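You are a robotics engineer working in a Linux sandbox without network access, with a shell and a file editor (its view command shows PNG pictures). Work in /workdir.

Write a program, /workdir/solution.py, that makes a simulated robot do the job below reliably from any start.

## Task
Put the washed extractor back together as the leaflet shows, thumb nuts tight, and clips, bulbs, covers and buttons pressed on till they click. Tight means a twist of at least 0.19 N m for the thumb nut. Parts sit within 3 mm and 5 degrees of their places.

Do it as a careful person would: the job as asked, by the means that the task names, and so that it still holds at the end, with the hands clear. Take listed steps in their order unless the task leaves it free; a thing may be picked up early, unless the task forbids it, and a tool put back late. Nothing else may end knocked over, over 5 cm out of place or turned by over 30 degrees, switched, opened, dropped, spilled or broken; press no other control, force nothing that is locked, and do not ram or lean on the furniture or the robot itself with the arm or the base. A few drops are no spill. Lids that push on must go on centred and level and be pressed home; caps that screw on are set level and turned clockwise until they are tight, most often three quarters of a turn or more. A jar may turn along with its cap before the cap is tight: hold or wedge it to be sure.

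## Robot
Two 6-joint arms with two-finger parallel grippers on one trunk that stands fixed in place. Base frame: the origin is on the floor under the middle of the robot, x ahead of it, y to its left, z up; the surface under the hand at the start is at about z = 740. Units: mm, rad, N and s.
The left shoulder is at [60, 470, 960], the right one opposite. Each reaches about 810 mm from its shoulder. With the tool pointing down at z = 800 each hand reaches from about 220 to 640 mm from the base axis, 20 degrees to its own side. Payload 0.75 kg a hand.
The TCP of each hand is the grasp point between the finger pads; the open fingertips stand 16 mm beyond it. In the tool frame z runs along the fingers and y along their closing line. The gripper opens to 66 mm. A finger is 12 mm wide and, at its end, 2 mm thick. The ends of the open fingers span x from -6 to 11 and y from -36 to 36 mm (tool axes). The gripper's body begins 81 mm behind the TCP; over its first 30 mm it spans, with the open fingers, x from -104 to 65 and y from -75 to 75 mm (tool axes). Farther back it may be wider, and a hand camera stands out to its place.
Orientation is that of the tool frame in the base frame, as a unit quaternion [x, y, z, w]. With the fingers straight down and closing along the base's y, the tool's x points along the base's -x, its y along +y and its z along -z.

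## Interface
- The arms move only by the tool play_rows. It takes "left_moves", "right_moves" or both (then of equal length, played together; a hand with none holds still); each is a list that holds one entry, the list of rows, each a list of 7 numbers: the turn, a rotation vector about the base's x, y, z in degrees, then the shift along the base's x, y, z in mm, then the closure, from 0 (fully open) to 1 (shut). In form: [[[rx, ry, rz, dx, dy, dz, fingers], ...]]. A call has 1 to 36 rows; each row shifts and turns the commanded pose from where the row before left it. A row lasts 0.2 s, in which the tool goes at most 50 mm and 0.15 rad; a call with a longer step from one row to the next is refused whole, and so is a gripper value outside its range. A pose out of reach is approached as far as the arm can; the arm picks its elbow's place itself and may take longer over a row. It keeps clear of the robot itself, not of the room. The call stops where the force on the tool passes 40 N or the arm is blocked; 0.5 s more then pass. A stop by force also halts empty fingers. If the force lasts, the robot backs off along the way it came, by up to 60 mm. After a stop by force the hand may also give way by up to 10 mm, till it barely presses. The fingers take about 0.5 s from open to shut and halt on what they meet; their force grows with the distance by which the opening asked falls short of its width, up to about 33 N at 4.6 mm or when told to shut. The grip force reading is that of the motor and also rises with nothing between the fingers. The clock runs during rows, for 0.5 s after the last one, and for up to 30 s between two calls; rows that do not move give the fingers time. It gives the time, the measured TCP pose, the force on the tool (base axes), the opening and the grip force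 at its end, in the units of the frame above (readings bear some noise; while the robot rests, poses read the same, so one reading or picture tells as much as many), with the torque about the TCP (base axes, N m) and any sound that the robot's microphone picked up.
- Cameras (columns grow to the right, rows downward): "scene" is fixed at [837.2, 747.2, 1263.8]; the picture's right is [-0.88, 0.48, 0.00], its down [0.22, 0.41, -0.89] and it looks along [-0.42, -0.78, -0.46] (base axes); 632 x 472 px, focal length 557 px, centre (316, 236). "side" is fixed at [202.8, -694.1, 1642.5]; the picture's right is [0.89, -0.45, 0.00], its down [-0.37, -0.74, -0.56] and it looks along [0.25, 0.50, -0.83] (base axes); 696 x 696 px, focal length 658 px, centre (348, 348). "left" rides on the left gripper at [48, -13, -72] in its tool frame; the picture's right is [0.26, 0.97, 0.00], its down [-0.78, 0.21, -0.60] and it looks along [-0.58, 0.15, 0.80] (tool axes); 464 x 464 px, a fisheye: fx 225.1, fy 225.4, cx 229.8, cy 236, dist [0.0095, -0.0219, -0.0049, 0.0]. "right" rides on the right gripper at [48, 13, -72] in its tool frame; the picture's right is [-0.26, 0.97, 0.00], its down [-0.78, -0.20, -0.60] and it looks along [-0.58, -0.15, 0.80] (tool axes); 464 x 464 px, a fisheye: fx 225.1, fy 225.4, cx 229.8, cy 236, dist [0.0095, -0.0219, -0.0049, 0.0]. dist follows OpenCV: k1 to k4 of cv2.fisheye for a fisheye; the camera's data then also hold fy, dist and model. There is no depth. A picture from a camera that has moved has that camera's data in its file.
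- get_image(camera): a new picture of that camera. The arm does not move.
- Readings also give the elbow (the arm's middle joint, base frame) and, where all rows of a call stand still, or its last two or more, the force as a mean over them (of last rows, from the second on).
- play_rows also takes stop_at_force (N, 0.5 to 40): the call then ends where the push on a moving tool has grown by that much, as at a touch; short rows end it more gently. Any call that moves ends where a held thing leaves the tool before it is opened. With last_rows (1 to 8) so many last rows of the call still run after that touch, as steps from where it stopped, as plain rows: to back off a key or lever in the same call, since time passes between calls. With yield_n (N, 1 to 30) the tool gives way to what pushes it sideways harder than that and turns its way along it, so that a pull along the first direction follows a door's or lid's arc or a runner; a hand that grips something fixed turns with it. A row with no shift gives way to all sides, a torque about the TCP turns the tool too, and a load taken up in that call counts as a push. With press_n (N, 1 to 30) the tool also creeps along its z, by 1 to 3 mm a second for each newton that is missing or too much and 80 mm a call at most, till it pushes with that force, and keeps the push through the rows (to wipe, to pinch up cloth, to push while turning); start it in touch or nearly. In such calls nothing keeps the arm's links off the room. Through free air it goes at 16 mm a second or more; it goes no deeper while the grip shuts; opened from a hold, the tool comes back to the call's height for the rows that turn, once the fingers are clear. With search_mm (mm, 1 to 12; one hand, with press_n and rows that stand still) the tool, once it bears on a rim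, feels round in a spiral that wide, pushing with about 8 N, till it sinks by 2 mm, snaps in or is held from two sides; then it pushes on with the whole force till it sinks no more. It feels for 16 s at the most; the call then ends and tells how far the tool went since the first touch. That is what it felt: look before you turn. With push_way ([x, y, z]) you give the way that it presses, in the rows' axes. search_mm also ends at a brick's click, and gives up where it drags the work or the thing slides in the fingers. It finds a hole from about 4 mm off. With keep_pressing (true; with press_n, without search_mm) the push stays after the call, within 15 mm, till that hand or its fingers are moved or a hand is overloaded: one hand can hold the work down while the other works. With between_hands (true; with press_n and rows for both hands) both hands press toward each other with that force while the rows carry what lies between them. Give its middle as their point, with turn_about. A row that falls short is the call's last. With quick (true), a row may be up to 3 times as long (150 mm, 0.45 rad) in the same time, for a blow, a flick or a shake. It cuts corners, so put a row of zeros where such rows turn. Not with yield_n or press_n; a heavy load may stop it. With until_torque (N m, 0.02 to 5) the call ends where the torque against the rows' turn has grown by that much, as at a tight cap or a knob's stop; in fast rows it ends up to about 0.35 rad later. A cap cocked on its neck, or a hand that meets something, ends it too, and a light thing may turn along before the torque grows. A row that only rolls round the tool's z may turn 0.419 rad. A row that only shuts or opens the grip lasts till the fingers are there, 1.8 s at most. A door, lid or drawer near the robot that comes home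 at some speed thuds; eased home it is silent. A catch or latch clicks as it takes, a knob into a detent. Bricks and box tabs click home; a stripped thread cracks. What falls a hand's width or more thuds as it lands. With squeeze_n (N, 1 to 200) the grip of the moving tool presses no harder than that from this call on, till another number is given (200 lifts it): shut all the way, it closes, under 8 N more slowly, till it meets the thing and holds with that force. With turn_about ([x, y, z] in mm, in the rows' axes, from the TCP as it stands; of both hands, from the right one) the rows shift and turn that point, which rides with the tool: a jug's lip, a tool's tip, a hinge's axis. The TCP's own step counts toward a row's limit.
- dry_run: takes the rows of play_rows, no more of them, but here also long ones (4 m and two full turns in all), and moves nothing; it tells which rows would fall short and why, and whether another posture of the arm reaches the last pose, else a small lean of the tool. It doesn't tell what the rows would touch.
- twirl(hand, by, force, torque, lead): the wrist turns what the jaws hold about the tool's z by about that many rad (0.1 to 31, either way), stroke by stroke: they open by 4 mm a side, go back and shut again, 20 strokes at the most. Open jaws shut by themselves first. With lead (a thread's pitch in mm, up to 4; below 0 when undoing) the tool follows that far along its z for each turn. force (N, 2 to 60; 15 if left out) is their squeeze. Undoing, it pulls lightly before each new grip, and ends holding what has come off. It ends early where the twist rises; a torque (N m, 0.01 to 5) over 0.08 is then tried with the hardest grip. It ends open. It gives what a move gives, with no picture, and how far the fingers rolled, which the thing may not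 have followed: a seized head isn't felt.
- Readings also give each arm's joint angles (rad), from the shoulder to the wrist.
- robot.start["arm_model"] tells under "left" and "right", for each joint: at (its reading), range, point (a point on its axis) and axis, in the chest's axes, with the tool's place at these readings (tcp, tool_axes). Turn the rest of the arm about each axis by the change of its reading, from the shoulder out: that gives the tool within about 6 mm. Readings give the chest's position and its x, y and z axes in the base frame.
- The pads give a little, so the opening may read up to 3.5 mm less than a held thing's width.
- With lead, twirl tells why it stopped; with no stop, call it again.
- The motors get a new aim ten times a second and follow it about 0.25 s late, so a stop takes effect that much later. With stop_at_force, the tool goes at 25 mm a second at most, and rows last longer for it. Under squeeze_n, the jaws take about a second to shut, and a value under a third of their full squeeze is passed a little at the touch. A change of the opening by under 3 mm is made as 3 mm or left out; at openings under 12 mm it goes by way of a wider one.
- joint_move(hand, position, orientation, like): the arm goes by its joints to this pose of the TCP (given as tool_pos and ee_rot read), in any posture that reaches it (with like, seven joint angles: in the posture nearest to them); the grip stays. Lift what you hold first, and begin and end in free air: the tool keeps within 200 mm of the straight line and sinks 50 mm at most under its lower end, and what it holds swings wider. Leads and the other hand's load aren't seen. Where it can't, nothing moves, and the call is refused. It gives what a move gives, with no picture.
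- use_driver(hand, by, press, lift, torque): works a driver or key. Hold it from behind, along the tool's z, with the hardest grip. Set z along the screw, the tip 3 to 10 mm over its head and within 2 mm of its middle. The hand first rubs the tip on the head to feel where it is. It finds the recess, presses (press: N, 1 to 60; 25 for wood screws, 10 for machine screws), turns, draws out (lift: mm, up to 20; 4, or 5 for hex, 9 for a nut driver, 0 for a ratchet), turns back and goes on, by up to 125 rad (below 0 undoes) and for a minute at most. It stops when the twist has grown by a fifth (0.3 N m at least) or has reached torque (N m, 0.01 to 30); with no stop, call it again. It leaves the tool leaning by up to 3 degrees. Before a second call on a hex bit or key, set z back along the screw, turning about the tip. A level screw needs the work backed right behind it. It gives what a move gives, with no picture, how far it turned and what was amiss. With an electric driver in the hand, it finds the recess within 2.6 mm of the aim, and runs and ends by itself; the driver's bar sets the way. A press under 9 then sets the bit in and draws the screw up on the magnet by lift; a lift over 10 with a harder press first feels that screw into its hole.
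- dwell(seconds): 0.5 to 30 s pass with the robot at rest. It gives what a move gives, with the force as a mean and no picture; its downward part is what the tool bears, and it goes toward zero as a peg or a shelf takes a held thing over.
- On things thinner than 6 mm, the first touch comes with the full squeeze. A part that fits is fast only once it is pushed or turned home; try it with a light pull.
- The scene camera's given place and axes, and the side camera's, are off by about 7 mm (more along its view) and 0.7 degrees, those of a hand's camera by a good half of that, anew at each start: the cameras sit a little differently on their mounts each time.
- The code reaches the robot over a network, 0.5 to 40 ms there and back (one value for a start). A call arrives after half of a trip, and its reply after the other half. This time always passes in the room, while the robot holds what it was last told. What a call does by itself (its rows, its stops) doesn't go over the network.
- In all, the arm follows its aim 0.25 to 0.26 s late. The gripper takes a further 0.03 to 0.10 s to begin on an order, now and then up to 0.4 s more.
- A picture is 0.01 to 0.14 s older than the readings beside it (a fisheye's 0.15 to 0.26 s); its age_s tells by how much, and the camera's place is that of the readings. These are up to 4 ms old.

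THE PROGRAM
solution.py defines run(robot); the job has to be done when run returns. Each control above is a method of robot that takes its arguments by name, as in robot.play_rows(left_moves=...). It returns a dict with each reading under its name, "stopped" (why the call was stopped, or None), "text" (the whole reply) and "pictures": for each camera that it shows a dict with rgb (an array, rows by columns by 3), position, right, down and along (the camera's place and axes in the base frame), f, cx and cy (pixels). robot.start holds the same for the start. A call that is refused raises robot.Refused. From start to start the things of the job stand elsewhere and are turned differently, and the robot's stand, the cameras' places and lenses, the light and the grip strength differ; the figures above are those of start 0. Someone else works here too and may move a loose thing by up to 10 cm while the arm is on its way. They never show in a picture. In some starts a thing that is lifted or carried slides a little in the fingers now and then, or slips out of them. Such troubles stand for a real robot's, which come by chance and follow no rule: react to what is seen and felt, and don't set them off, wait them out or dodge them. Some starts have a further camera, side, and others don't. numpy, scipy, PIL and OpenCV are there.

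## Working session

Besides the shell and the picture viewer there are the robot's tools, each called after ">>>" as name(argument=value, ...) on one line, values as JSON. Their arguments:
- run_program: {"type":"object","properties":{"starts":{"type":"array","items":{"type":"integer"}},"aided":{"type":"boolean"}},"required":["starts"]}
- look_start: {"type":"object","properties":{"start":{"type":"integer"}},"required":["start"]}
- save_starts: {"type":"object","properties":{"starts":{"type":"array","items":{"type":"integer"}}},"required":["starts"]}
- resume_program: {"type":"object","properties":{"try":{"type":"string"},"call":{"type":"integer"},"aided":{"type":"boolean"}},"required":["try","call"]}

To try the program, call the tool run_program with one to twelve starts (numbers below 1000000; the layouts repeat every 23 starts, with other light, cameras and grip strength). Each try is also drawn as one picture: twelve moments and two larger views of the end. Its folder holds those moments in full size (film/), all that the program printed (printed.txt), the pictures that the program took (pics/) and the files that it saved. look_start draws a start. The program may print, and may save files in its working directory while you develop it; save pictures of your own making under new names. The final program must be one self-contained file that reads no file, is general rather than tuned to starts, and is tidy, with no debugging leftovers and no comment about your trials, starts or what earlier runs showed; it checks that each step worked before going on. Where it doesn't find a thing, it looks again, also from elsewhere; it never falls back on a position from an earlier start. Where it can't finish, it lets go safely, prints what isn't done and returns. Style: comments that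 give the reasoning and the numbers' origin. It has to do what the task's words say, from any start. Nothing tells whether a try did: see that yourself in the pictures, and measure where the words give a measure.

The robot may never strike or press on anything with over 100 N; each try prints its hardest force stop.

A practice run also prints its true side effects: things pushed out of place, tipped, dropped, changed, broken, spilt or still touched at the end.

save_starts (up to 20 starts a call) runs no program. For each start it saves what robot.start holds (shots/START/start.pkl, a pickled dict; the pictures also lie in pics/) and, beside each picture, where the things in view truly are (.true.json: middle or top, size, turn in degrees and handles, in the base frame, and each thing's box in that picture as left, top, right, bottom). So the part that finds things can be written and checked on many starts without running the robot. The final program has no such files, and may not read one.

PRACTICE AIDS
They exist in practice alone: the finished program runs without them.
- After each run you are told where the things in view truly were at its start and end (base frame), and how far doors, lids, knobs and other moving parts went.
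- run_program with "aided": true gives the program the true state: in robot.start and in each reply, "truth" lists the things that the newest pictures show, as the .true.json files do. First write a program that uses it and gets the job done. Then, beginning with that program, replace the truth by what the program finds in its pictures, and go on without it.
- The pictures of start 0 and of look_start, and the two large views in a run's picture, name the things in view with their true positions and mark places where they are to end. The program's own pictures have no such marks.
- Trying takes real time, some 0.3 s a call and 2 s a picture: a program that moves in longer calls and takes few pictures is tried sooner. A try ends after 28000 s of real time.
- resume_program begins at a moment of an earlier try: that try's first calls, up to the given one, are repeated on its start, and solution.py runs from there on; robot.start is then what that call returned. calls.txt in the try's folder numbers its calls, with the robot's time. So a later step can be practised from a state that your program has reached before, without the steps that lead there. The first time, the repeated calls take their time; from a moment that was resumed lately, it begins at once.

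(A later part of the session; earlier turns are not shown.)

```bash
cd /workdir; cat src/10_geometry.py src/20_picture.py
```

```text
import copy
import functools
import itertools

import cv2
import numpy as np
from scipy.optimize import least_squares
from scipy.spatial.transform import Rotation

# ----------------------------------------------------------------------------------------------
# Poses (4 x 4, mm) and the arm's kinematics
# ----------------------------------------------------------------------------------------------

DEG = np.pi / 180
UP = np.array([0.0, 0.0, 1.0])


def rot_x(a):
    c, s = np.cos(a), np.sin(a)
    return np.array([[1, 0, 0], [0, c, -s], [0, s, c]])


def rot_y(a):
    c, s = np.cos(a), np.sin(a)
    return np.array([[c, 0, s], [0, 1, 0], [-s, 0, c]])


def rot_z(a):
    c, s = np.cos(a), np.sin(a)
    return np.array([[c, -s, 0], [s, c, 0], [0, 0, 1]])


def to_rotvec(R):
    return Rotation.from_matrix(R).as_rotvec()


def from_rotvec(v):
    return cv2.Rodrigues(np.array(v, float))[0]


def pose(R=None, p=(0, 0, 0)):
    T = np.eye(4)
    T[:3, 3] = p
    if R is not None:
        T[:3, :3] = R
    return T


def inverse(T):
    return pose(T[:3, :3].T, -T[:3, :3].T @ T[:3, 3])


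def apply(T, points):
    return np.asarray(points, float) @ T[:3, :3].T + T[:3, 3]


def shifted(T, d):
    return pose(T[:3, :3], T[:3, 3] + d)


def raised(T, height):
    return shifted(T, height * UP)


def turned(T, R, about):
    """T after the base-frame rotation R about a point."""
    return pose(R @ T[:3, :3], about + R @ (T[:3, 3] - about))


def small(x):
    """The pose of a shift and a rotation vector."""
    return pose(from_rotvec(x[3:]), x[:3])


def gap(A, B):
    """Shift and rotation vector from A to B, in A's own axes."""
    D = inverse(A) @ B
    return np.r_[D[:3, 3], to_rotvec(D[:3, :3])]


def norm(v):
    return float(np.linalg.norm(v))


def wrap(a, period=2 * np.pi):
    return (a + period / 2) % period - period / 2


def yaw_of(T):
    return np.arctan2(T[1, 0], T[0, 0])


def lean_of(T):
    return np.arccos(np.clip(T[2, 2], -1, 1))


def tool_axes(heading, tilt):
    """Closing line level; the fingers point down and, by tilt, toward the heading."""
    return rot_z(heading) @ rot_y(np.pi - tilt)


def toward(heading):
    return np.array([np.cos(heading), np.sin(heading), 0.0])


def heading_of(T):
    return np.arctan2(-T[0, 1], T[1, 1])


class Kinematics:
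    """Waist, shoulder, elbow and a roll-pitch-roll wrist; all sizes from the robot's arm_model."""

    def __init__(self, model, chest):
        real = [0, 1, 3, 4, 5, 6]  # the third of the seven listed joints does not move
        points, at = np.array(model["point"]) + chest, np.array(model["at"])
        self.limits = np.array(model["range"])[real]
        self.shoulder = points[1]
        self.sense = np.sign(model["axis"][0][2])  # one arm is the mirror image of the other
        upper = points[3] - points[1]
        self.upper, self.fore = norm(upper), norm(points[5] - points[3])
        self.hand = norm(model["tcp"] + chest - points[5])
        out = rot_z(self.sense * at[0])[:, 0]
        self.bend = np.arctan2(upper @ out, upper[2]) - at[1]  # the upper arm is cranked

    def links(self, q):
        """The tool's pose, the joints' axes and a point on each."""
        s = self.sense
        waist = rot_z(s * q[0])
        elbow = self.shoulder + waist @ rot_y(q[1] + self.bend)[:, 2] * self.upper
        fore = waist @ rot_y(q[1] + q[2])
        wrist = elbow + fore[:, 2] * self.fore
        rolled = fore @ rot_z(s * q[3])
        R = rolled @ rot_y(q[4]) @ rot_z(s * q[5])
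        axes = [s * UP, waist[:, 1], waist[:, 1], s * fore[:, 2], rolled[:, 1], s * R[:, 2]]
        points = [self.shoulder, self.shoulder, elbow, wrist, wrist, wrist]
        return pose(R, wrist + R[:, 2] * self.hand), np.array(axes), np.array(points)

    def forward(self, q):
        return self.links(q)[0]

    def jacobian(self, q, point):
        _, axes, points = self.links(q)
        return np.vstack([np.cross(axes, point - points).T, axes.T])

    def wrist(self, T):
        return T[:3, 3] - T[:3, 2] * self.hand - self.shoulder

    def bearing(self, p):
        return np.arctan2(p[1] - self.shoulder[1], p[0] - self.shoulder[0])

    def solve(self, T):
        """Joint angles with the elbow up; a pose too far away gives the stretched arm."""
        w, a, b, s = self.wrist(T), self.upper, self.fore, self.sense
        bearing = np.arctan2(w[1], w[0])
        elbow = np.arccos(np.clip((w @ w - a * a - b * b) / (2 * a * b), -1, 1))
        lift = np.arctan2(np.hypot(w[0], w[1]), w[2]) - np.arctan2(b * np.sin(elbow), a + b * np.cos(elbow))
        M = (rot_z(bearing) @ rot_y(lift + elbow)).T @ T[:3, :3]
        return np.array([s * bearing, lift - self.bend, elbow + self.bend, s * np.arctan2(M[1, 2], M[0, 2]),
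                         np.arccos(np.clip(M[2, 2], -1, 1)), s * np.arctan2(M[2, 1], -M[2, 0])])

    def reach_left(self, T):
        """How many mm farther out the wrist could go: till the arm is stretched or, low down, till
        the shoulder is at its end (a degree of it is worth 3 mm there)."""
        return min(self.upper + self.fore - 3 - norm(self.wrist(T)), 3 * ((self.limits[1, 1] - self.solve(T)[1]) / DEG - 1.5))

    def spare(self, T):
        """The reach left; below 0 for a pose to keep out of. Near a straight wrist the arm flips
        it, and the last joint needs room to turn."""
        q = self.solve(T) / DEG
        return self.reach_left(T) if 14 < q[4] < 118 and abs(q[3]) < 115 and abs(q[5]) < 167 and q[2] < 170 else -1.0

    def straight(self, A, B, step=25.0):
        """Poses along a line from A to B, without A."""
        d, w = B[:3, 3] - A[:3, 3], to_rotvec(B[:3, :3] @ A[:3, :3].T)
        n = int(max(norm(d) / step, norm(w) / 0.1)) + 1
        return [pose(from_rotvec(w * t) @ A[:3, :3], A[:3, 3] + d * t) for t in np.arange(1, n + 1) / n]

    def swing(self, A, B):
        """Poses from A to B, without A, with the wrist going round the shoulder. Such a way stays
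        in reach, keeps a held part level and never winds the last joint past its end."""
        ends, tilts = [], []
        for T in (A, B):
            w = self.wrist(T)
            bearing = np.arctan2(w[1], w[0])
            ends.append(np.array([np.hypot(w[0], w[1]), w[2], bearing, wrap(heading_of(T) - bearing)]))
            tilts.append(rot_z(-heading_of(T)) @ T[:3, :3])
        change, tip = ends[1] - ends[0], to_rotvec(tilts[1] @ tilts[0].T)
        turn = np.hypot(change[2] + change[3], norm(tip))
        length = norm([change[0], change[1], change[2] * max(ends[0][0], ends[1][0])]) + self.hand * norm(tip)
        n, out = int(max(length / 35, turn / 0.12)) + 1, []
        for t in np.arange(1, n + 1) / n:
            r, z, bearing, roll = ends[0] + t * change
            R = rot_z(bearing + roll) @ from_rotvec(tip * t) @ tilts[0]
            out.append(pose(R, self.shoulder + [r * np.cos(bearing), r * np.sin(bearing), z] + R[:, 2] * self.hand))
        return out

# ----------------------------------------------------------------------------------------------
# Shapes. A solid is an upright cylinder or box; an edge sample is a point and a tangent, with the
# top face on the tangent's left.
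# ----------------------------------------------------------------------------------------------

def line(a, b, step=4.0):
    a, b = np.array(a, float), np.array(b, float)
    count = max(2, int(norm(b - a) / step))
    share = (np.arange(count)[:, None] + 1) / (count + 1)
    return np.hstack([a + share * (b - a), np.tile((b - a) / norm(b - a), (count, 1))])


def circle(x, y, z, r, step=3.0):
    a = np.linspace(0, 2 * np.pi, max(16, int(2 * np.pi * r / step)), endpoint=False)
    return np.stack([x + r * np.cos(a), y + r * np.sin(a), z + 0 * a, -np.sin(a), np.cos(a), 0 * a], 1)


def rectangle(x, y, z, half_x, half_y, step=4.0):
    corners = [(x + i * half_x, y + j * half_y, z) for i, j in ((-1, -1), (1, -1), (1, 1), (-1, 1))]
    return np.vstack([line(corners[i - 1], corners[i], step) for i in range(4)])


def hole(edges):
    return edges * [1, 1, 1, -1, -1, -1]


class Cylinder:
    def __init__(self, radius, low, high, x=0.0, y=0.0):
        self.radius, self.low, self.high, self.middle = radius, low, high, np.array([x, y])

    def rim(self, z):
        return circle(*self.middle, z, self.radius, max(2.0, self.radius / 10))

    def uprights(self, eye):
        """Where the side's outline stands as seen from the eye."""
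        d = eye[:2] - self.middle
        half = np.arccos(min(self.radius / (norm(d) + 1e-9), 1))
        return [self.middle + self.radius * rot_z(np.arctan2(d[1], d[0]) + s * half)[:2, 0] for s in (-1, 1)]

    def beside(self, P):
        return np.hypot(*(P[:, :2] - self.middle).T) - self.radius

    def crossing(self, P, D):
        """The stretch of each ray P + t D that lies within the outline."""
        p, d = P[:, :2] - self.middle, D[:, :2]
        a, b = (d * d).sum(1) + 1e-12, (p * d).sum(1)
        root = np.sqrt(np.maximum(b * b - a * ((p * p).sum(1) - self.radius ** 2), 0))
        return (-b - root) / a, (-b + root) / a


class Box:
    def __init__(self, half_x, half_y, low, high, x=0.0, y=0.0, corner=0.0):
        self.half, self.low, self.high, self.middle = np.array([half_x, half_y]), low, high, np.array([x, y])
        self.corner = corner  # the radius of its upright edges

    def rim(self, z):
        edges = rectangle(*self.middle, z, *self.half)
        return edges[self.beside(edges) < 0.2]

    def uprights(self, eye):
        axes = [self.middle + (self.half - self.corner) * (i, j) for i in (-1, 1) for j in (-1, 1)]
        return [u for a in axes for u in Cylinder(self.corner, 0, 0, *a).uprights(eye)] if self.corner else axes

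    def beside(self, P):
        d = np.abs(P[:, :2] - self.middle) - self.half + self.corner
        return np.hypot(*np.maximum(d, 0).T) + np.minimum(d.max(1), 0) - self.corner

    def crossing(self, P, D):
        ends = (np.array([-self.half, self.half])[:, None] + self.middle - P[:, :2]) / (D[:, :2] + 1e-9)
        return ends.min(0).max(1), ends.max(0).min(1)


def distance(solids, P):
    """From each point to the nearest solid; below zero inside one."""
    out = np.full(len(P), np.inf)
    for solid in solids:
        a, b = solid.beside(P), np.maximum(solid.low - P[:, 2], P[:, 2] - solid.high)
        out = np.minimum(out, np.hypot(np.maximum(a, 0), np.maximum(b, 0)) + np.minimum(np.maximum(a, b), 0))
    return out


def hidden(solids, P, eye):
    """Which points have more than a millimetre of solid between them and the eye."""
    D = eye - P
    length, out = np.linalg.norm(D, axis=1), np.zeros(len(P), bool)
    for solid in solids:
        enter, leave = solid.crossing(P, D)
        ends = (np.array([[solid.low], [solid.high]]) - P[:, 2]) / (D[:, 2] + 1e-9)
        inside = np.minimum(np.minimum(leave, ends.max(0)), 1) - np.maximum(np.maximum(enter, ends.min(0)), 0)
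        out |= inside * length > 1
    return out


def outline(solids, others, eye):
    """The edge samples that bound some solids as seen from the eye, less those behind others."""
    E = np.vstack([s.rim(z) for s in solids for z in (s.low, s.high)]
                  + [line((*u, s.low), (*u, s.high), 2) for s in solids if s.high - s.low > 4 for u in s.uprights(eye)])
    across = np.cross(eye - E[:, :3], E[:, 3:])
    across /= np.linalg.norm(across, axis=1, keepdims=True) + 1e-9
    left, right = (hidden(solids, 2 * (E[:, :3] + 0.6 * s * across) - eye, eye) for s in (1, -1))
    return np.where(right[:, None], hole(E), E)[(left != right) & ~hidden(others, E[:, :3], eye)]


# ----------------------------------------------------------------------------------------------
# Pictures and edge fitting
# ----------------------------------------------------------------------------------------------

MESH = "mesh"  # as a tone: the picture's texture


class Picture:
    """A hand camera's fisheye picture. Points are given in the camera's frame."""

    def __init__(self, data):
        self.raw = np.asarray(data["rgb"], np.uint8)
        self.cast = np.ones(3, np.float32)
        self.focal = np.array([data["f"], data.get("fy", data["f"])])
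        self.centre = np.array([data["cx"], data["cy"]])
        self.dist = np.array(data["dist"])
        axes = np.array([data["right"], data["down"], data["along"]]).T
        self.pose = self.given = pose(Rotation.from_matrix(axes).as_matrix(), data["position"])
        self.free = self.disc = np.zeros(self.raw.shape[:2], np.uint8)  # free: the lens's disc less the fingers
        cv2.circle(self.disc, tuple(int(c) for c in self.centre), 233, 1, -1)
        self.disc[[0, 1, -2, -1]] = self.disc[:, [0, 1, -2, -1]] = 0

    def logs(self):
        """The logs of the colours, a little blurred; in them a contrast is the same in light and shade."""
        return cv2.GaussianBlur(np.log(self.raw + np.float32(15)), (0, 0), 0.8)

    def texture(self):
        """High on a mesh, which varies in two directions at once; low on faces and straight edges."""
        both = cv2.GaussianBlur(np.sqrt(cv2.cornerMinEigenVal(self.logs.mean(2), 5, 3).clip(0)), (0, 0), 2.2)
        return 150 * both / (cv2.blur(cv2.dilate(both, np.ones((21, 21))), (9, 9)) + 0.008)

    def pale(self):
        """High for white alone."""
        return np.minimum.reduce(cv2.split(self.raw)).astype(np.float32)

    def _stretch(self, angle):
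        a, k = np.minimum(angle * angle, 1.7), self.dist
        return 1 + a * (k[0] + a * (k[1] + a * (k[2] + a * k[3])))

    def project(self, P):
        r = np.hypot(P[..., 0], P[..., 1]) + 1e-9
        angle = np.arctan2(r, P[..., 2])
        return P[..., :2] * (angle * self._stretch(angle) / r)[..., None] * self.focal + self.centre

    def ray(self, uv):
        x = (np.asarray(uv, float) - self.centre) / self.focal
        angle = r = np.hypot(x[..., 0], x[..., 1]) + 1e-9
        for _ in range(6):
            angle = r / self._stretch(angle)
        return np.concatenate([x * (np.sin(angle) / r)[..., None], np.cos(angle)[..., None]], -1)

    @staticmethod
    def sample(image, uv):
        """The image's values at a list or a grid of pixels."""
        if uv.ndim == 2:  # OpenCV takes rows of limited length
            rows = [Picture.sample(image, uv[None, i:i + 30000])[0] for i in range(0, len(uv), 30000)]
            return np.concatenate(rows) if rows else image[0, :0]
        return cv2.remap(image, uv.astype(np.float32), None, cv2.INTER_LINEAR)

    def pixels(self, points):
        """The pixels of points in the base frame."""
        return self.project(apply(inverse(self.pose), points))

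    def unhidden(self, points, things):
        """Which points lie clear of the things, each its solids and its pose."""
        shown = np.ones(len(points), bool)
        for solids, T in things:
            back = inverse(T)
            shown &= ~hidden(solids, apply(back, points), apply(back, self.pose[:3, 3]))
        return shown

    def sees(self, points, things=()):
        """Which points lie clear of the fingers too."""
        return (self.sample(self.free, self.pixels(points)) > 0) & self.unhidden(points, things)

    def strengths(self, T, edges, shifts, tone, contrast):
        """For each shift of a thing at T and each of its edge samples: how much of its contrast
        the picture has there (0 to 1), and whether the fingers leave it in view."""
        P = apply(T, edges[:, :3])
        along = self.pixels(P + 0.1 * edges[:, 3:] @ T[:3, :3].T) - self.pixels(P)
        across = 1.8 * along[:, ::-1] * [1, -1] / (np.linalg.norm(along, axis=1, keepdims=True) + 1e-9)
        uv, image = self.pixels(P + shifts[:, None]), self.texture if tone is MESH else self.logs
        step = self.sample(image, uv + across) - self.sample(image, uv - across)
        if tone is MESH:
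            strength = step / 25
        else:
            strength = np.linalg.norm(step, axis=2) / 0.3 if tone is None else step @ np.float32(tone) / min(0.7 * contrast, 0.4)
        return strength.clip(0, 1), self.sample(self.free, uv)

    def offsets(self, T, edges, reach, tone):
        """For each edge sample of a thing at T (base frame): how far along its normal the picture
        has an edge (px), how steep that is, and how the offset changes with a small motion of the
        thing in its own axes. With a tone (a mix of the colours, or an image) only a rise of it
        toward the face counts, without one any change of colour."""
        M = inverse(self.pose) @ T
        P = apply(M, edges[:, :3])
        uv = self.project(P)
        slopes = np.stack([self.project(P + 0.01 * axis) - uv for axis in M[:3, :3].T], 1) * 100
        along = (slopes * edges[:, 3:, None]).sum(1)
        along /= np.linalg.norm(along, axis=1, keepdims=True) + 1e-9
        normal = along[:, ::-1] * [1, -1]
        steps = np.arange(-reach - 1, reach + 1.01, 0.5)
        grid = uv[:, None] + steps[:, None] * normal[:, None]
        image = tone if isinstance(tone, np.ndarray) else self.texture if tone is MESH else self.raw
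        profile = sum(self.sample(image, grid + k * along[:, None]).astype(np.float32) for k in (-0.8, 0, 0.8)) / 3
        if isinstance(tone, tuple):
            profile = profile @ (tone / self.cast)
        rise, at = (profile[:, 3:] - profile[:, :-3]) / 1.5, (steps[3:] + steps[:-3]) / 2
        if rise.ndim == 3:
            rise = np.linalg.norm(rise, axis=2)
        peak = (rise[:, 1:-1] >= rise[:, :-2]) & (rise[:, 1:-1] > rise[:, 2:])
        merit = peak * np.maximum(rise[:, 1:-1], 0) * np.exp(-(at[1:-1] / reach) ** 2)
        best, row = merit.argmax(1) + 1, np.arange(len(uv))
        a, b, c = rise[row, best - 1], rise[row, best], rise[row, best + 1]
        offset = at[best] + np.clip(0.25 * (a - c) / np.minimum(a - 2 * b + c, -1e-6), -0.5, 0.5)
        shift = (slopes * normal[:, None]).sum(2)
        sharp = 0.45 if tone is MESH else 1  # a mesh's border is ragged
        return sharp * offset, b * (merit.max(1) > 0), sharp * np.hstack([shift, np.cross(edges[:, :3], shift)])


class Fit:
    """A thing's pose refined on the edges of a picture, looked for within so many pixels, round
    after round. `edges(T)` gives them, as pairs of samples and the tone that shows them. The prior
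    is a pose and its spread along and about the given axes. Blur and shading make a thing look a
    little larger or smaller (`bleed`, in px, give or take `doubt`), which says nothing of its distance."""

    def __init__(self, picture, T, edges, reaches, prior, spread, axes=np.eye(3), bleed=0.0, doubt=0.01):
        own = np.eye(7) / np.r_[spread, doubt][:, None]
        own[:6, :6] = own[:6, :6] @ np.kron(np.eye(2), axes.T @ T[:3, :3])
        stiffness = information = own.T @ own
        self.pose, self.support, self.count = T, 0.0, 0
        for reach in reaches:
            groups = [(samples[picture.sees(apply(self.pose, samples[:, :3]))], tone) for samples, tone in edges(self.pose)]
            seen = [picture.offsets(self.pose, samples, reach, tone) for samples, tone in groups if len(samples)]
            if not seen:
                break
            offset, slope, J = (np.concatenate(x) for x in zip(*seen))
            offset, J = offset + bleed, np.c_[J, np.ones(len(J))]
            trust, pull, x = np.clip((slope - 2.5) / 10, 0, 1), np.r_[gap(self.pose, prior), 0], np.zeros(7)  # grain stays under 2.5
            for share in (1, 0.5, 0.3, 0.2):  # outliers lose their say step by step
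                weight = 2 * trust / (1 + ((offset - J @ x) / max(reach * share, 0.6)) ** 2) ** 2
                information = J.T @ (J * weight[:, None]) + stiffness
                x = np.linalg.solve(information, J.T @ (weight * offset) + stiffness @ pull)
            self.pose = self.pose @ small(x[:6])
            agree = np.minimum(4 * trust, 1) * (np.abs(offset - J @ x) < 0.9)
            self.support, self.count = float(agree.mean()), len(offset)
            self.misfit, self.trust, self.swell = offset - J @ x, trust, x[6]
        self.information = information[:6, :6]
```

```bash
cd /workdir; cat src/30_body.py src/35_parts.py
```

```text
# ----------------------------------------------------------------------------------------------
# The extractor's body, measured in the hand cameras' pictures. Its frame: x along the long side,
# y toward the back (away from the buttons), z = 0 in the top face.
# ----------------------------------------------------------------------------------------------

TABLE = 740.0
BODY_HEIGHT = 52.3
BODY_HALF = (179.5, 112.7)
FAN = (0.0, 32.3)
WELLS = [(-120.0, 32.3), (120.0, 32.3)]
POCKET = (62.1, -82.8)
STUDS = [(0.0, -32.7), (0.0, 97.3)]
PEGS = [(-120.0, -32.7), (120.0, -32.7)]
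SOCKETS = [(-148.0, -81.0), (148.0, -81.0)]
DISCS = {"red": (-11.8, -79.9), "green": (-49.8, -79.9), "yellow": (-87.9, -79.9)}
OPENINGS = ([Cylinder(54.4, -40, 0, *FAN), Box(31.85, 18.9, -20, 0, *POCKET)] + [Box(42, 57.15, -30, 0, *w) for w in WELLS]
            + [Cylinder(13.4, 0, 0, *d) for d in DISCS.values()])
BODY = [Box(*BODY_HALF, -BODY_HEIGHT, 0)]
TOP_EDGES = np.vstack([rectangle(0, 0, 0, *BODY_HALF, 5)] + [hole(o.rim(0)) for o in OPENINGS])


def level_grid(low, high, z, step):
    """Points on a level plane; rows go along y, columns along x."""
    x, y = np.meshgrid(np.arange(low[0], high[0], step), np.arange(low[1], high[1], step))
    return np.stack([x, y, np.full(x.shape, float(z))], -1)


def body_guesses(picture):
    """Rough poses of the body: where the picture, laid on the top face's plane, is white on the
    face and darker in its openings and round it."""
    step, z = 5.0, TABLE + BODY_HEIGHT
    grid = level_grid((0, -650), (950, 650), z, step)
    uv = picture.pixels(grid)
    pale, free = picture.sample(picture.pale(), uv), picture.sample(picture.free, uv)
    white = np.percentile(pale[free > 0], 95)
    evidence = (np.clip((pale / white - 0.8) / 0.12, -1, 1) * free).astype(np.float32)
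    window = level_grid((-240, -240), (241, 241), 0, step)
    found = []
    for yaw in np.arange(0, 360, 5) * DEG:
        P = window.reshape(-1, 3) @ rot_z(yaw)
        outside = BODY[0].beside(P)
        face = (outside < 0) & (distance(OPENINGS, P) > 0)
        template = np.where(face, 1, -1.0 * (outside < 20)).astype(np.float32).reshape(window.shape[:2])
        _, score, _, (column, row) = cv2.minMaxLoc(cv2.filter2D(evidence, -1, template, borderType=cv2.BORDER_CONSTANT))
        found.append((score, pose(rot_z(yaw), grid[row, column])))
    return [T for _, T in sorted(found, key=lambda f: -f[0])[:4]]


def fit_body(picture, guess, spread, reaches, things=()):
    """Fit the top face's edges. White spreads over a darker neighbour by about 0.28 px."""
    pale = picture.pale()
    return Fit(picture, guess, lambda T: [(TOP_EDGES[picture.unhidden(apply(T, TOP_EDGES[:, :3]), things)], pale)],
               reaches, guess, spread, bleed=0.28)


def colour_cast(pictures, body):
    """The colour that the white top face takes on, where it isn't overexposed."""
    spots = level_grid((-170, -105), (170, 105), 0, 8).reshape(-1, 3)
    spots = apply(body, spots[distance(OPENINGS, spots) > 6])
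    seen = np.vstack([p.sample(p.raw, p.pixels(spots[p.sees(spots)])) for p in pictures]).astype(np.float32)
    seen = seen[(seen.max(1) < 250) & (seen.min(1) > 120)]
    return np.median(seen / seen.mean(1, keepdims=True), 0) if len(seen) > 20 else np.ones(3, np.float32)


def search_body(picture, guesses, things=()):
    """The best fit from guesses that may be a few centimetres and degrees off."""
    best = None
    for guess in guesses:
        for shift in ((0, 0, 0), (0, 0, 15), (0, 0, -15), (12, 12, 0), (-12, 12, 0), (12, -12, 0), (-12, -12, 0)):
            fit = fit_body(picture, shifted(guess, shift), [30] * 3 + [0.1] * 3, (14, 10, 7, 5, 3, 2, 2), things)
            if best is None or fit.support * fit.count > best.support * best.count:
                best = fit
            if best.support > 0.8 and best.count > 150:
                return best
    return best


# ----------------------------------------------------------------------------------------------
# The loose parts. Sizes are measured in the hand cameras' pictures; a part's origin is the middle
# of its foot.
# ----------------------------------------------------------------------------------------------

TRAY_FLOOR = 4.0
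# Tones: mixes of red, green and blue in which a part is lighter than what lies round it. Those
# that sum to zero are blind to shadows.
YELLOWISH, REDDISH, GREENISH, BLUISH = (1, 0, -1), (1, -1, 0), (-0.5, 1, -0.5), (0, -1, 1)
DARK, LIGHT = (-0.33, -0.33, -0.33), (1, 0, 0)


class Kind:
    """solids: its shape; marks: edges on its upper side; face: points where it has its colour
    (red, green and blue in shares of 300); contrast: its tone against the table or a tray, in
    log units; period: the turn after which it looks the same, 0 if it is round."""

    def __init__(self, name, solids, marks, face, colour, tone, contrast, period=0.0, plain=()):
        self.name, self.solids, self.marks, self.face = name, [*solids, *plain], marks, face[:, :3]
        self.colour, self.tone, self.contrast, self.period = np.array(colour), tone, contrast, period
        self.toned, self.plain = solids, plain  # the plain solids have another colour
        self.rims = np.vstack([s.rim(z) for s in self.solids for z in (s.low, s.high)])
        self.height, self.radius = self.rims[:, 2].max(), np.hypot(*self.rims[:, :2].T).max()

    def edges(self, picture, things=(), toned=True):
        """For a Fit: the outline, in the part's tone or in any change of colour, and the marks."""
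        def in_view(T):
            eye = apply(inverse(T), picture.pose[:3, 3])
            groups = [(outline(self.toned, self.plain, eye), self.tone if toned else None)]
            groups += [(outline(self.plain, self.toned, eye), None)] if self.plain else []
            groups += [(marks[marks[:, 2] < eye[2] - 15], tone) for marks, tone in self.marks]
            return [(E[picture.unhidden(apply(T, E[:, :3]), things)], tone) for E, tone in groups if len(E)]

        return in_view

    def evidence(self, picture, edges, T, shifts):
        """For each shift of the part at T: how many of its edge samples show their contrast, and
        how many are in view."""
        shown = count = np.zeros(len(shifts))
        for samples, tone in edges(T):
            strength, free = picture.strengths(T, samples, shifts, tone, self.contrast)
            shown, count = shown + (free * strength).sum(1), count + free.sum(1)
        return shown, count

    def locate(self, picture, edges, guesses, shifts, fit, odds=None):
        """The best fit from the places where the edges show best; edge fitting alone would catch
        on a mesh or a tray's rim. `fit` refines a pose; `odds` tells how much support an unlikely
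        one has to have beyond the others."""
        def score(T, shifts=np.zeros((1, 3))):
            shown, count = self.evidence(picture, edges, T, shifts)
            return shown - (0.35 + (odds(T) if odds else 0)) * count

        scores = [score(T, shifts) for T in guesses]
        fits = [fit(shifted(guesses[i], shifts[scores[i].argmax()])) for i in np.argsort([-s.max() for s in scores])[:3]]
        return max(fits, key=lambda f: score(f.pose)[0] + 0.5 * f.support * f.count)

    def likeness(self, picture, T, things=()):
        """From 0 to 1: how well the colour fits."""
        spots = apply(T, self.face)
        spots = spots[picture.sees(spots, things)]
        if len(spots) < 3:
            return 0.0
        colour = np.median(picture.sample(picture.raw, picture.pixels(spots)), 0) / picture.cast + 1e-3
        if norm(self.colour - 100) < 10 and (colour.mean() > 90 if self.tone is DARK else colour.mean() < 50):
            return 0.0  # black and grey differ in lightness alone
        allowed = 7 + 0.2 * norm(self.colour - 100)
        return float(np.exp(-0.5 * (norm(300 * colour / colour.sum() - self.colour) / allowed) ** 2))


def button(name, colour, tone, contrast):
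    return Kind(name + " button", [Cylinder(10, 0, 18)], [(circle(0, 0, 18, 10), None)], circle(0, 0, 18, 4), colour, tone, contrast)


EARS = [(0, -65), (0, 65)]
IMPELLER = Kind("impeller", [Cylinder(50, 0, 28)], [(np.vstack([circle(0, 0, 28, 41, 5), circle(0, 0, 18, 11), circle(0, 0, 18, 3.2)]), None)],
                circle(0, 0, 28, 45), (63, 93, 143), BLUISH, 0.3)
GUARD = Kind("guard", [Cylinder(57, 0, 3), Cylinder(10, 3, 20)] + [Cylinder(11, 0, 3, *e) for e in EARS],
             [(np.vstack([circle(0, 0, 20, 10)] + [circle(*e, 3, 3.4) for e in EARS]), None)], circle(0, 0, 20, 5), (101, 100, 99), REDDISH, 0.12, np.pi)
CHARCOAL = Kind("charcoal filter", [Box(34, 55, 0, 8), Box(4, 19.5, 8, 23)], [(rectangle(0, 0, 8, 29.3, 50.5), MESH)], rectangle(0, 0, 8, 22, 42), (97, 98, 105), DARK, 0.7, np.pi)
GREASE = Kind("grease filter", [Box(40, 55, 0, 5), Box(4, 22, 5, 22)], [(rectangle(0, 0, 5, 34.7, 49.9), MESH)], rectangle(0, 0, 5, 26, 42), (97, 99, 104), REDDISH, 0.14, np.pi)
CUP = Kind("grease cup", [Box(30.2, 17.1, 27, 30.5, corner=6.5), Box(28.3, 16.7, 0, 27, corner=6.5)],
           [(hole(Box(27.4, 14.1, 0, 0, corner=2.5).rim(31.8)), LIGHT)], rectangle(0, 0, 30, 27, 14), (150, 100, 50), YELLOWISH, 0.6, np.pi)
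NUT = Kind("thumb nut", [Cylinder(12.4, 3.5, 15), Cylinder(7.5, 0, 3.5)], [(hole(circle(0, 0, 15, 3.15)), LIGHT), (circle(0, 0, 15, 12.4), None)], circle(0, 0, 15, 7.5), (134, 112, 54), YELLOWISH, 0.6)
CLIP = Kind("clip", [Cylinder(14.5, 0, 2.5), Cylinder(7.8, 2.5, 19)], [], circle(0, 0, 19, 4), (97, 98, 105), DARK, 0.6)
BULB = Kind("bulb", [Cylinder(8.1, 9.4, 24.3), Cylinder(6.7, 24.3, 26.6), Cylinder(5.2, 26.6, 28.8)], [(circle(0, 0, 28.8, 5), None)],
            np.vstack([circle(0, 0, z, 3) for z in (15, 21)]), (122, 112, 66), YELLOWISH, 0.4, plain=[Cylinder(6.1, 0, 9.4)])
COVER = Kind("lamp cover", [Cylinder(21.5, 0, 35)], [(circle(0, 0, 35, 21.5), None)], circle(0, 0, 35, 12), (96, 100, 104), LIGHT, 0.25)
BUTTONS = {"red": button("red", (182, 61, 57), REDDISH, 0.7), "green": button("green", (82, 141, 77), GREENISH, 0.35),
           "yellow": button("yellow", (145, 123, 33), YELLOWISH, 0.9)}
PALE = (GUARD, GREASE, COVER, *BUTTONS.values())  # their tone doesn't tell them from the body
COUNTS = {IMPELLER: 1, GUARD: 1, CHARCOAL: 2, GREASE: 2, CUP: 1, NUT: 3, CLIP: 2, BULB: 2, COVER: 2, **{b: 1 for b in BUTTONS.values()}}


def aligned(kind, T, like):
    """Of the poses in which the part looks as at T, the one turned most nearly like another."""
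    D = T[:3, :3].T @ like[:3, :3]
    spin = np.arctan2(D[1, 0] - D[0, 1], D[0, 0] + D[1, 1])
    return T @ pose(rot_z(spin - wrap(spin, kind.period) if kind.period else spin))


class Sighting:
    def __init__(self, kind, T, merit):
        self.kind, self.pose, self.merit = kind, T, merit

    @property
    def middle(self):
        return apply(self.pose, (0, 0, self.kind.height / 2))


def is_lying(T):
    return abs(T[2, 2]) < 0.5


def lying(kind, middle, yaw, floor):
    """A round part on its side, its top toward yaw; its x points down."""
    R = rot_z(yaw) @ rot_y(np.pi / 2)
    return pose(R, np.array([*middle[:2], floor + kind.radius]) - R[:, 2] * kind.height / 2)


def floor_under(picture, middle, radius):
    """The trays are teal; the table is grey."""
    ring = circle(middle[0], middle[1], TABLE, radius + 4)[:, :3]
    colour = picture.sample(picture.raw, picture.pixels(ring[picture.sees(ring)])) / picture.cast
    return TABLE + TRAY_FLOOR * (len(colour) > 0 and np.mean(colour[:, 1] > 1.11 * colour[:, 0]) > 0.4)


class PlanView:
    """A picture laid on a level plane a little over the table, in logs of its colours."""
    STEP = 2.5

    def __init__(self, picture, height, around, span, things):
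        self.grid = level_grid(around[:2] - span, around[:2] + span, TABLE + height, self.STEP)
        uv = picture.pixels(self.grid)
        self.logs = np.log(picture.sample(picture.raw, uv) / picture.cast + 15)
        self.free = picture.sample(picture.free, uv).astype(np.float32)
        for solids, T in things:
            back = inverse(T)
            self.free.flat[hidden(solids, apply(back, self.grid.reshape(-1, 3)), apply(back, picture.pose[:3, 3]))] = 0

    def blobs(self, kind):
        """Places and turns at which a band just inside the part's footprint is lighter in the
        part's tone than a band just outside."""
        skip = 2 if kind.radius > 40 else 1
        tone, free = (self.logs @ np.array(kind.tone, np.float32))[::skip, ::skip], self.free[::skip, ::skip].copy()
        best, turn = np.zeros_like(tone), np.zeros_like(tone)
        for yaw, bands in footprints(kind, skip * self.STEP):
            means = []
            for band in bands:
                total, share = (cv2.filter2D(a, -1, band, borderType=cv2.BORDER_CONSTANT) for a in (tone * free, free))
                means.append(np.where(share > 0.5, total / np.maximum(share, 0.5), np.nan))
            score = np.nan_to_num(means[0] - means[1]) / kind.contrast
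            best, turn = np.maximum(best, score), np.where(score > best, yaw, turn)
        peaks = np.argwhere((best > 0.45) & (best == cv2.dilate(best, np.ones((9, 9)))))
        return [(self.grid[skip * i, skip * j], turn[i, j]) for i, j in sorted(peaks, key=lambda ij: -best[tuple(ij)])[:6]]


@functools.cache
def footprints(kind, step):
    half, out = step * np.ceil((kind.radius + 9) / step), []
    window = level_grid((-half, -half), (half + 1, half + 1), 0, step)
    for yaw in np.arange(0, kind.period + 1e-3, 10 * DEG)[:18]:
        off = np.min([s.beside(window.reshape(-1, 3) @ rot_z(yaw)) for s in kind.solids], 0).reshape(window.shape[:2])
        out.append((yaw, [(band / band.sum()).astype(np.float32) for band in ((off < -1) & (off > -7), (off > 3) & (off < 9))]))
    return out


def spread_out(span, step, first, second):
    """Shifts on a round grid in the plane of two directions."""
    a, b = np.mgrid[-span:span + 0.01:step, -span:span + 0.01:step].reshape(2, -1, 1)
    return (a * first + b * second)[np.hypot(a, b)[:, 0] <= span]


def fit_resting(picture, kind, guess, things, span=0.0, turns=(0,)):
    """Fit a part that rests on a level surface, whose height is known to a millimetre or two. It
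    may lie so many mm from the guess, turned by about one of these degrees."""
    spins, edges, middle = kind.period > 0 or is_lying(guess), kind.edges(picture, things, kind is not GUARD), apply(guess, (0, 0, kind.height / 2))
    spread = [10, 10, 1.2, 0.3 * DEG, 0.3 * DEG, (20 if spins else 0.1) * DEG]

    def fit(T):
        return Fit(picture, T, edges, (4, 3, 2) if span else (7, 4, 3, 2, 2), T, spread, doubt=0.3)

    guesses = [turned(guess, rot_z(a * DEG), middle) for a in (turns if spins else (0,))]
    best = kind.locate(picture, edges, guesses, spread_out(span, 1.5, *np.eye(3)[:2]), fit) if span else fit(guess)
    in_view = picture.sees(apply(best.pose, kind.rims[:, :3]), things).mean()
    sighting = Sighting(kind, best.pose, best.support * kind.likeness(picture, best.pose, things) * min(1, 1.3 * in_view))
    sighting.fit, sighting.in_view = best, in_view
    return sighting


def fit_held(picture, kind, guess, pad):
    """Fit a part between the pads. It can slide there and pivot about their closing line, but
    hardly move otherwise; it is taken to have stayed as it was unless the picture says it hasn't."""
    edges, axes = kind.edges(picture, (), kind not in PALE), picture.tool[:3, :3]

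    def fit(T, slide=3.0, pivot=4.0):
        return Fit(picture, T, edges, (4, 3, 2, 2), T, [slide, 0.7, slide, 0.7 * DEG, pivot * DEG, 1.2 * DEG], axes, doubt=0.3)

    def odds(T):  # a small part's outline tells little of its pivot
        return 5 * norm(gap(guess, T)[3:]) / kind.radius

    still = fit(guess, 1.0, 1.0 if kind.radius < 25 else 2.5)
    if still.support > 0.88:
        return still
    pivots = [turned(guess, from_rotvec(axes[:, 1] * a * DEG), pad) for a in np.arange(-48, 49, 4 if kind.radius > 25 else 8)]
    moved = kind.locate(picture, edges, pivots, spread_out(10.5, 1.5, axes[:, 0], axes[:, 2]), fit, odds)
    return moved if moved.support > still.support + 0.07 + odds(moved.pose) else still


def detect(picture, kinds, around, span, things):
    """The parts of these kinds that the picture shows within a span of a place, each with a merit."""
    out, plans = [], {}
    for kind in kinds:
        height = 5 if kind.solids[0].high < 10 else 18 if kind.solids[0].high >= 28 else 10
        if height not in plans:
            plans[height] = PlanView(picture, height, around, span, things)
        for middle, yaw in plans[height].blobs(kind):
            floor = floor_under(picture, middle, kind.radius)
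            if kind is BULB:  # it lies on its side, and the blob is its glass alone
                guesses = [lying(kind, middle - 4 * toward(a), a, floor) for a in np.arange(0, 360, 30) * DEG]
            else:  # the cup is so tall that its blob tells little of its turn
                guesses = [pose(rot_z(yaw + a * DEG), [*middle[:2], floor]) for a in range(0, 180, 30 if kind is CUP else 180)]
            guesses = [T for T in guesses if kind.likeness(picture, T, things) > 0.1]
            if len(guesses) > 1:
                guesses = [max((fit_resting(picture, kind, T, things) for T in guesses), key=lambda s: s.merit).pose]
            out += [fit_resting(picture, kind, T, things) for T in guesses]
    return [s for s in out if s.merit > 0.25]
```

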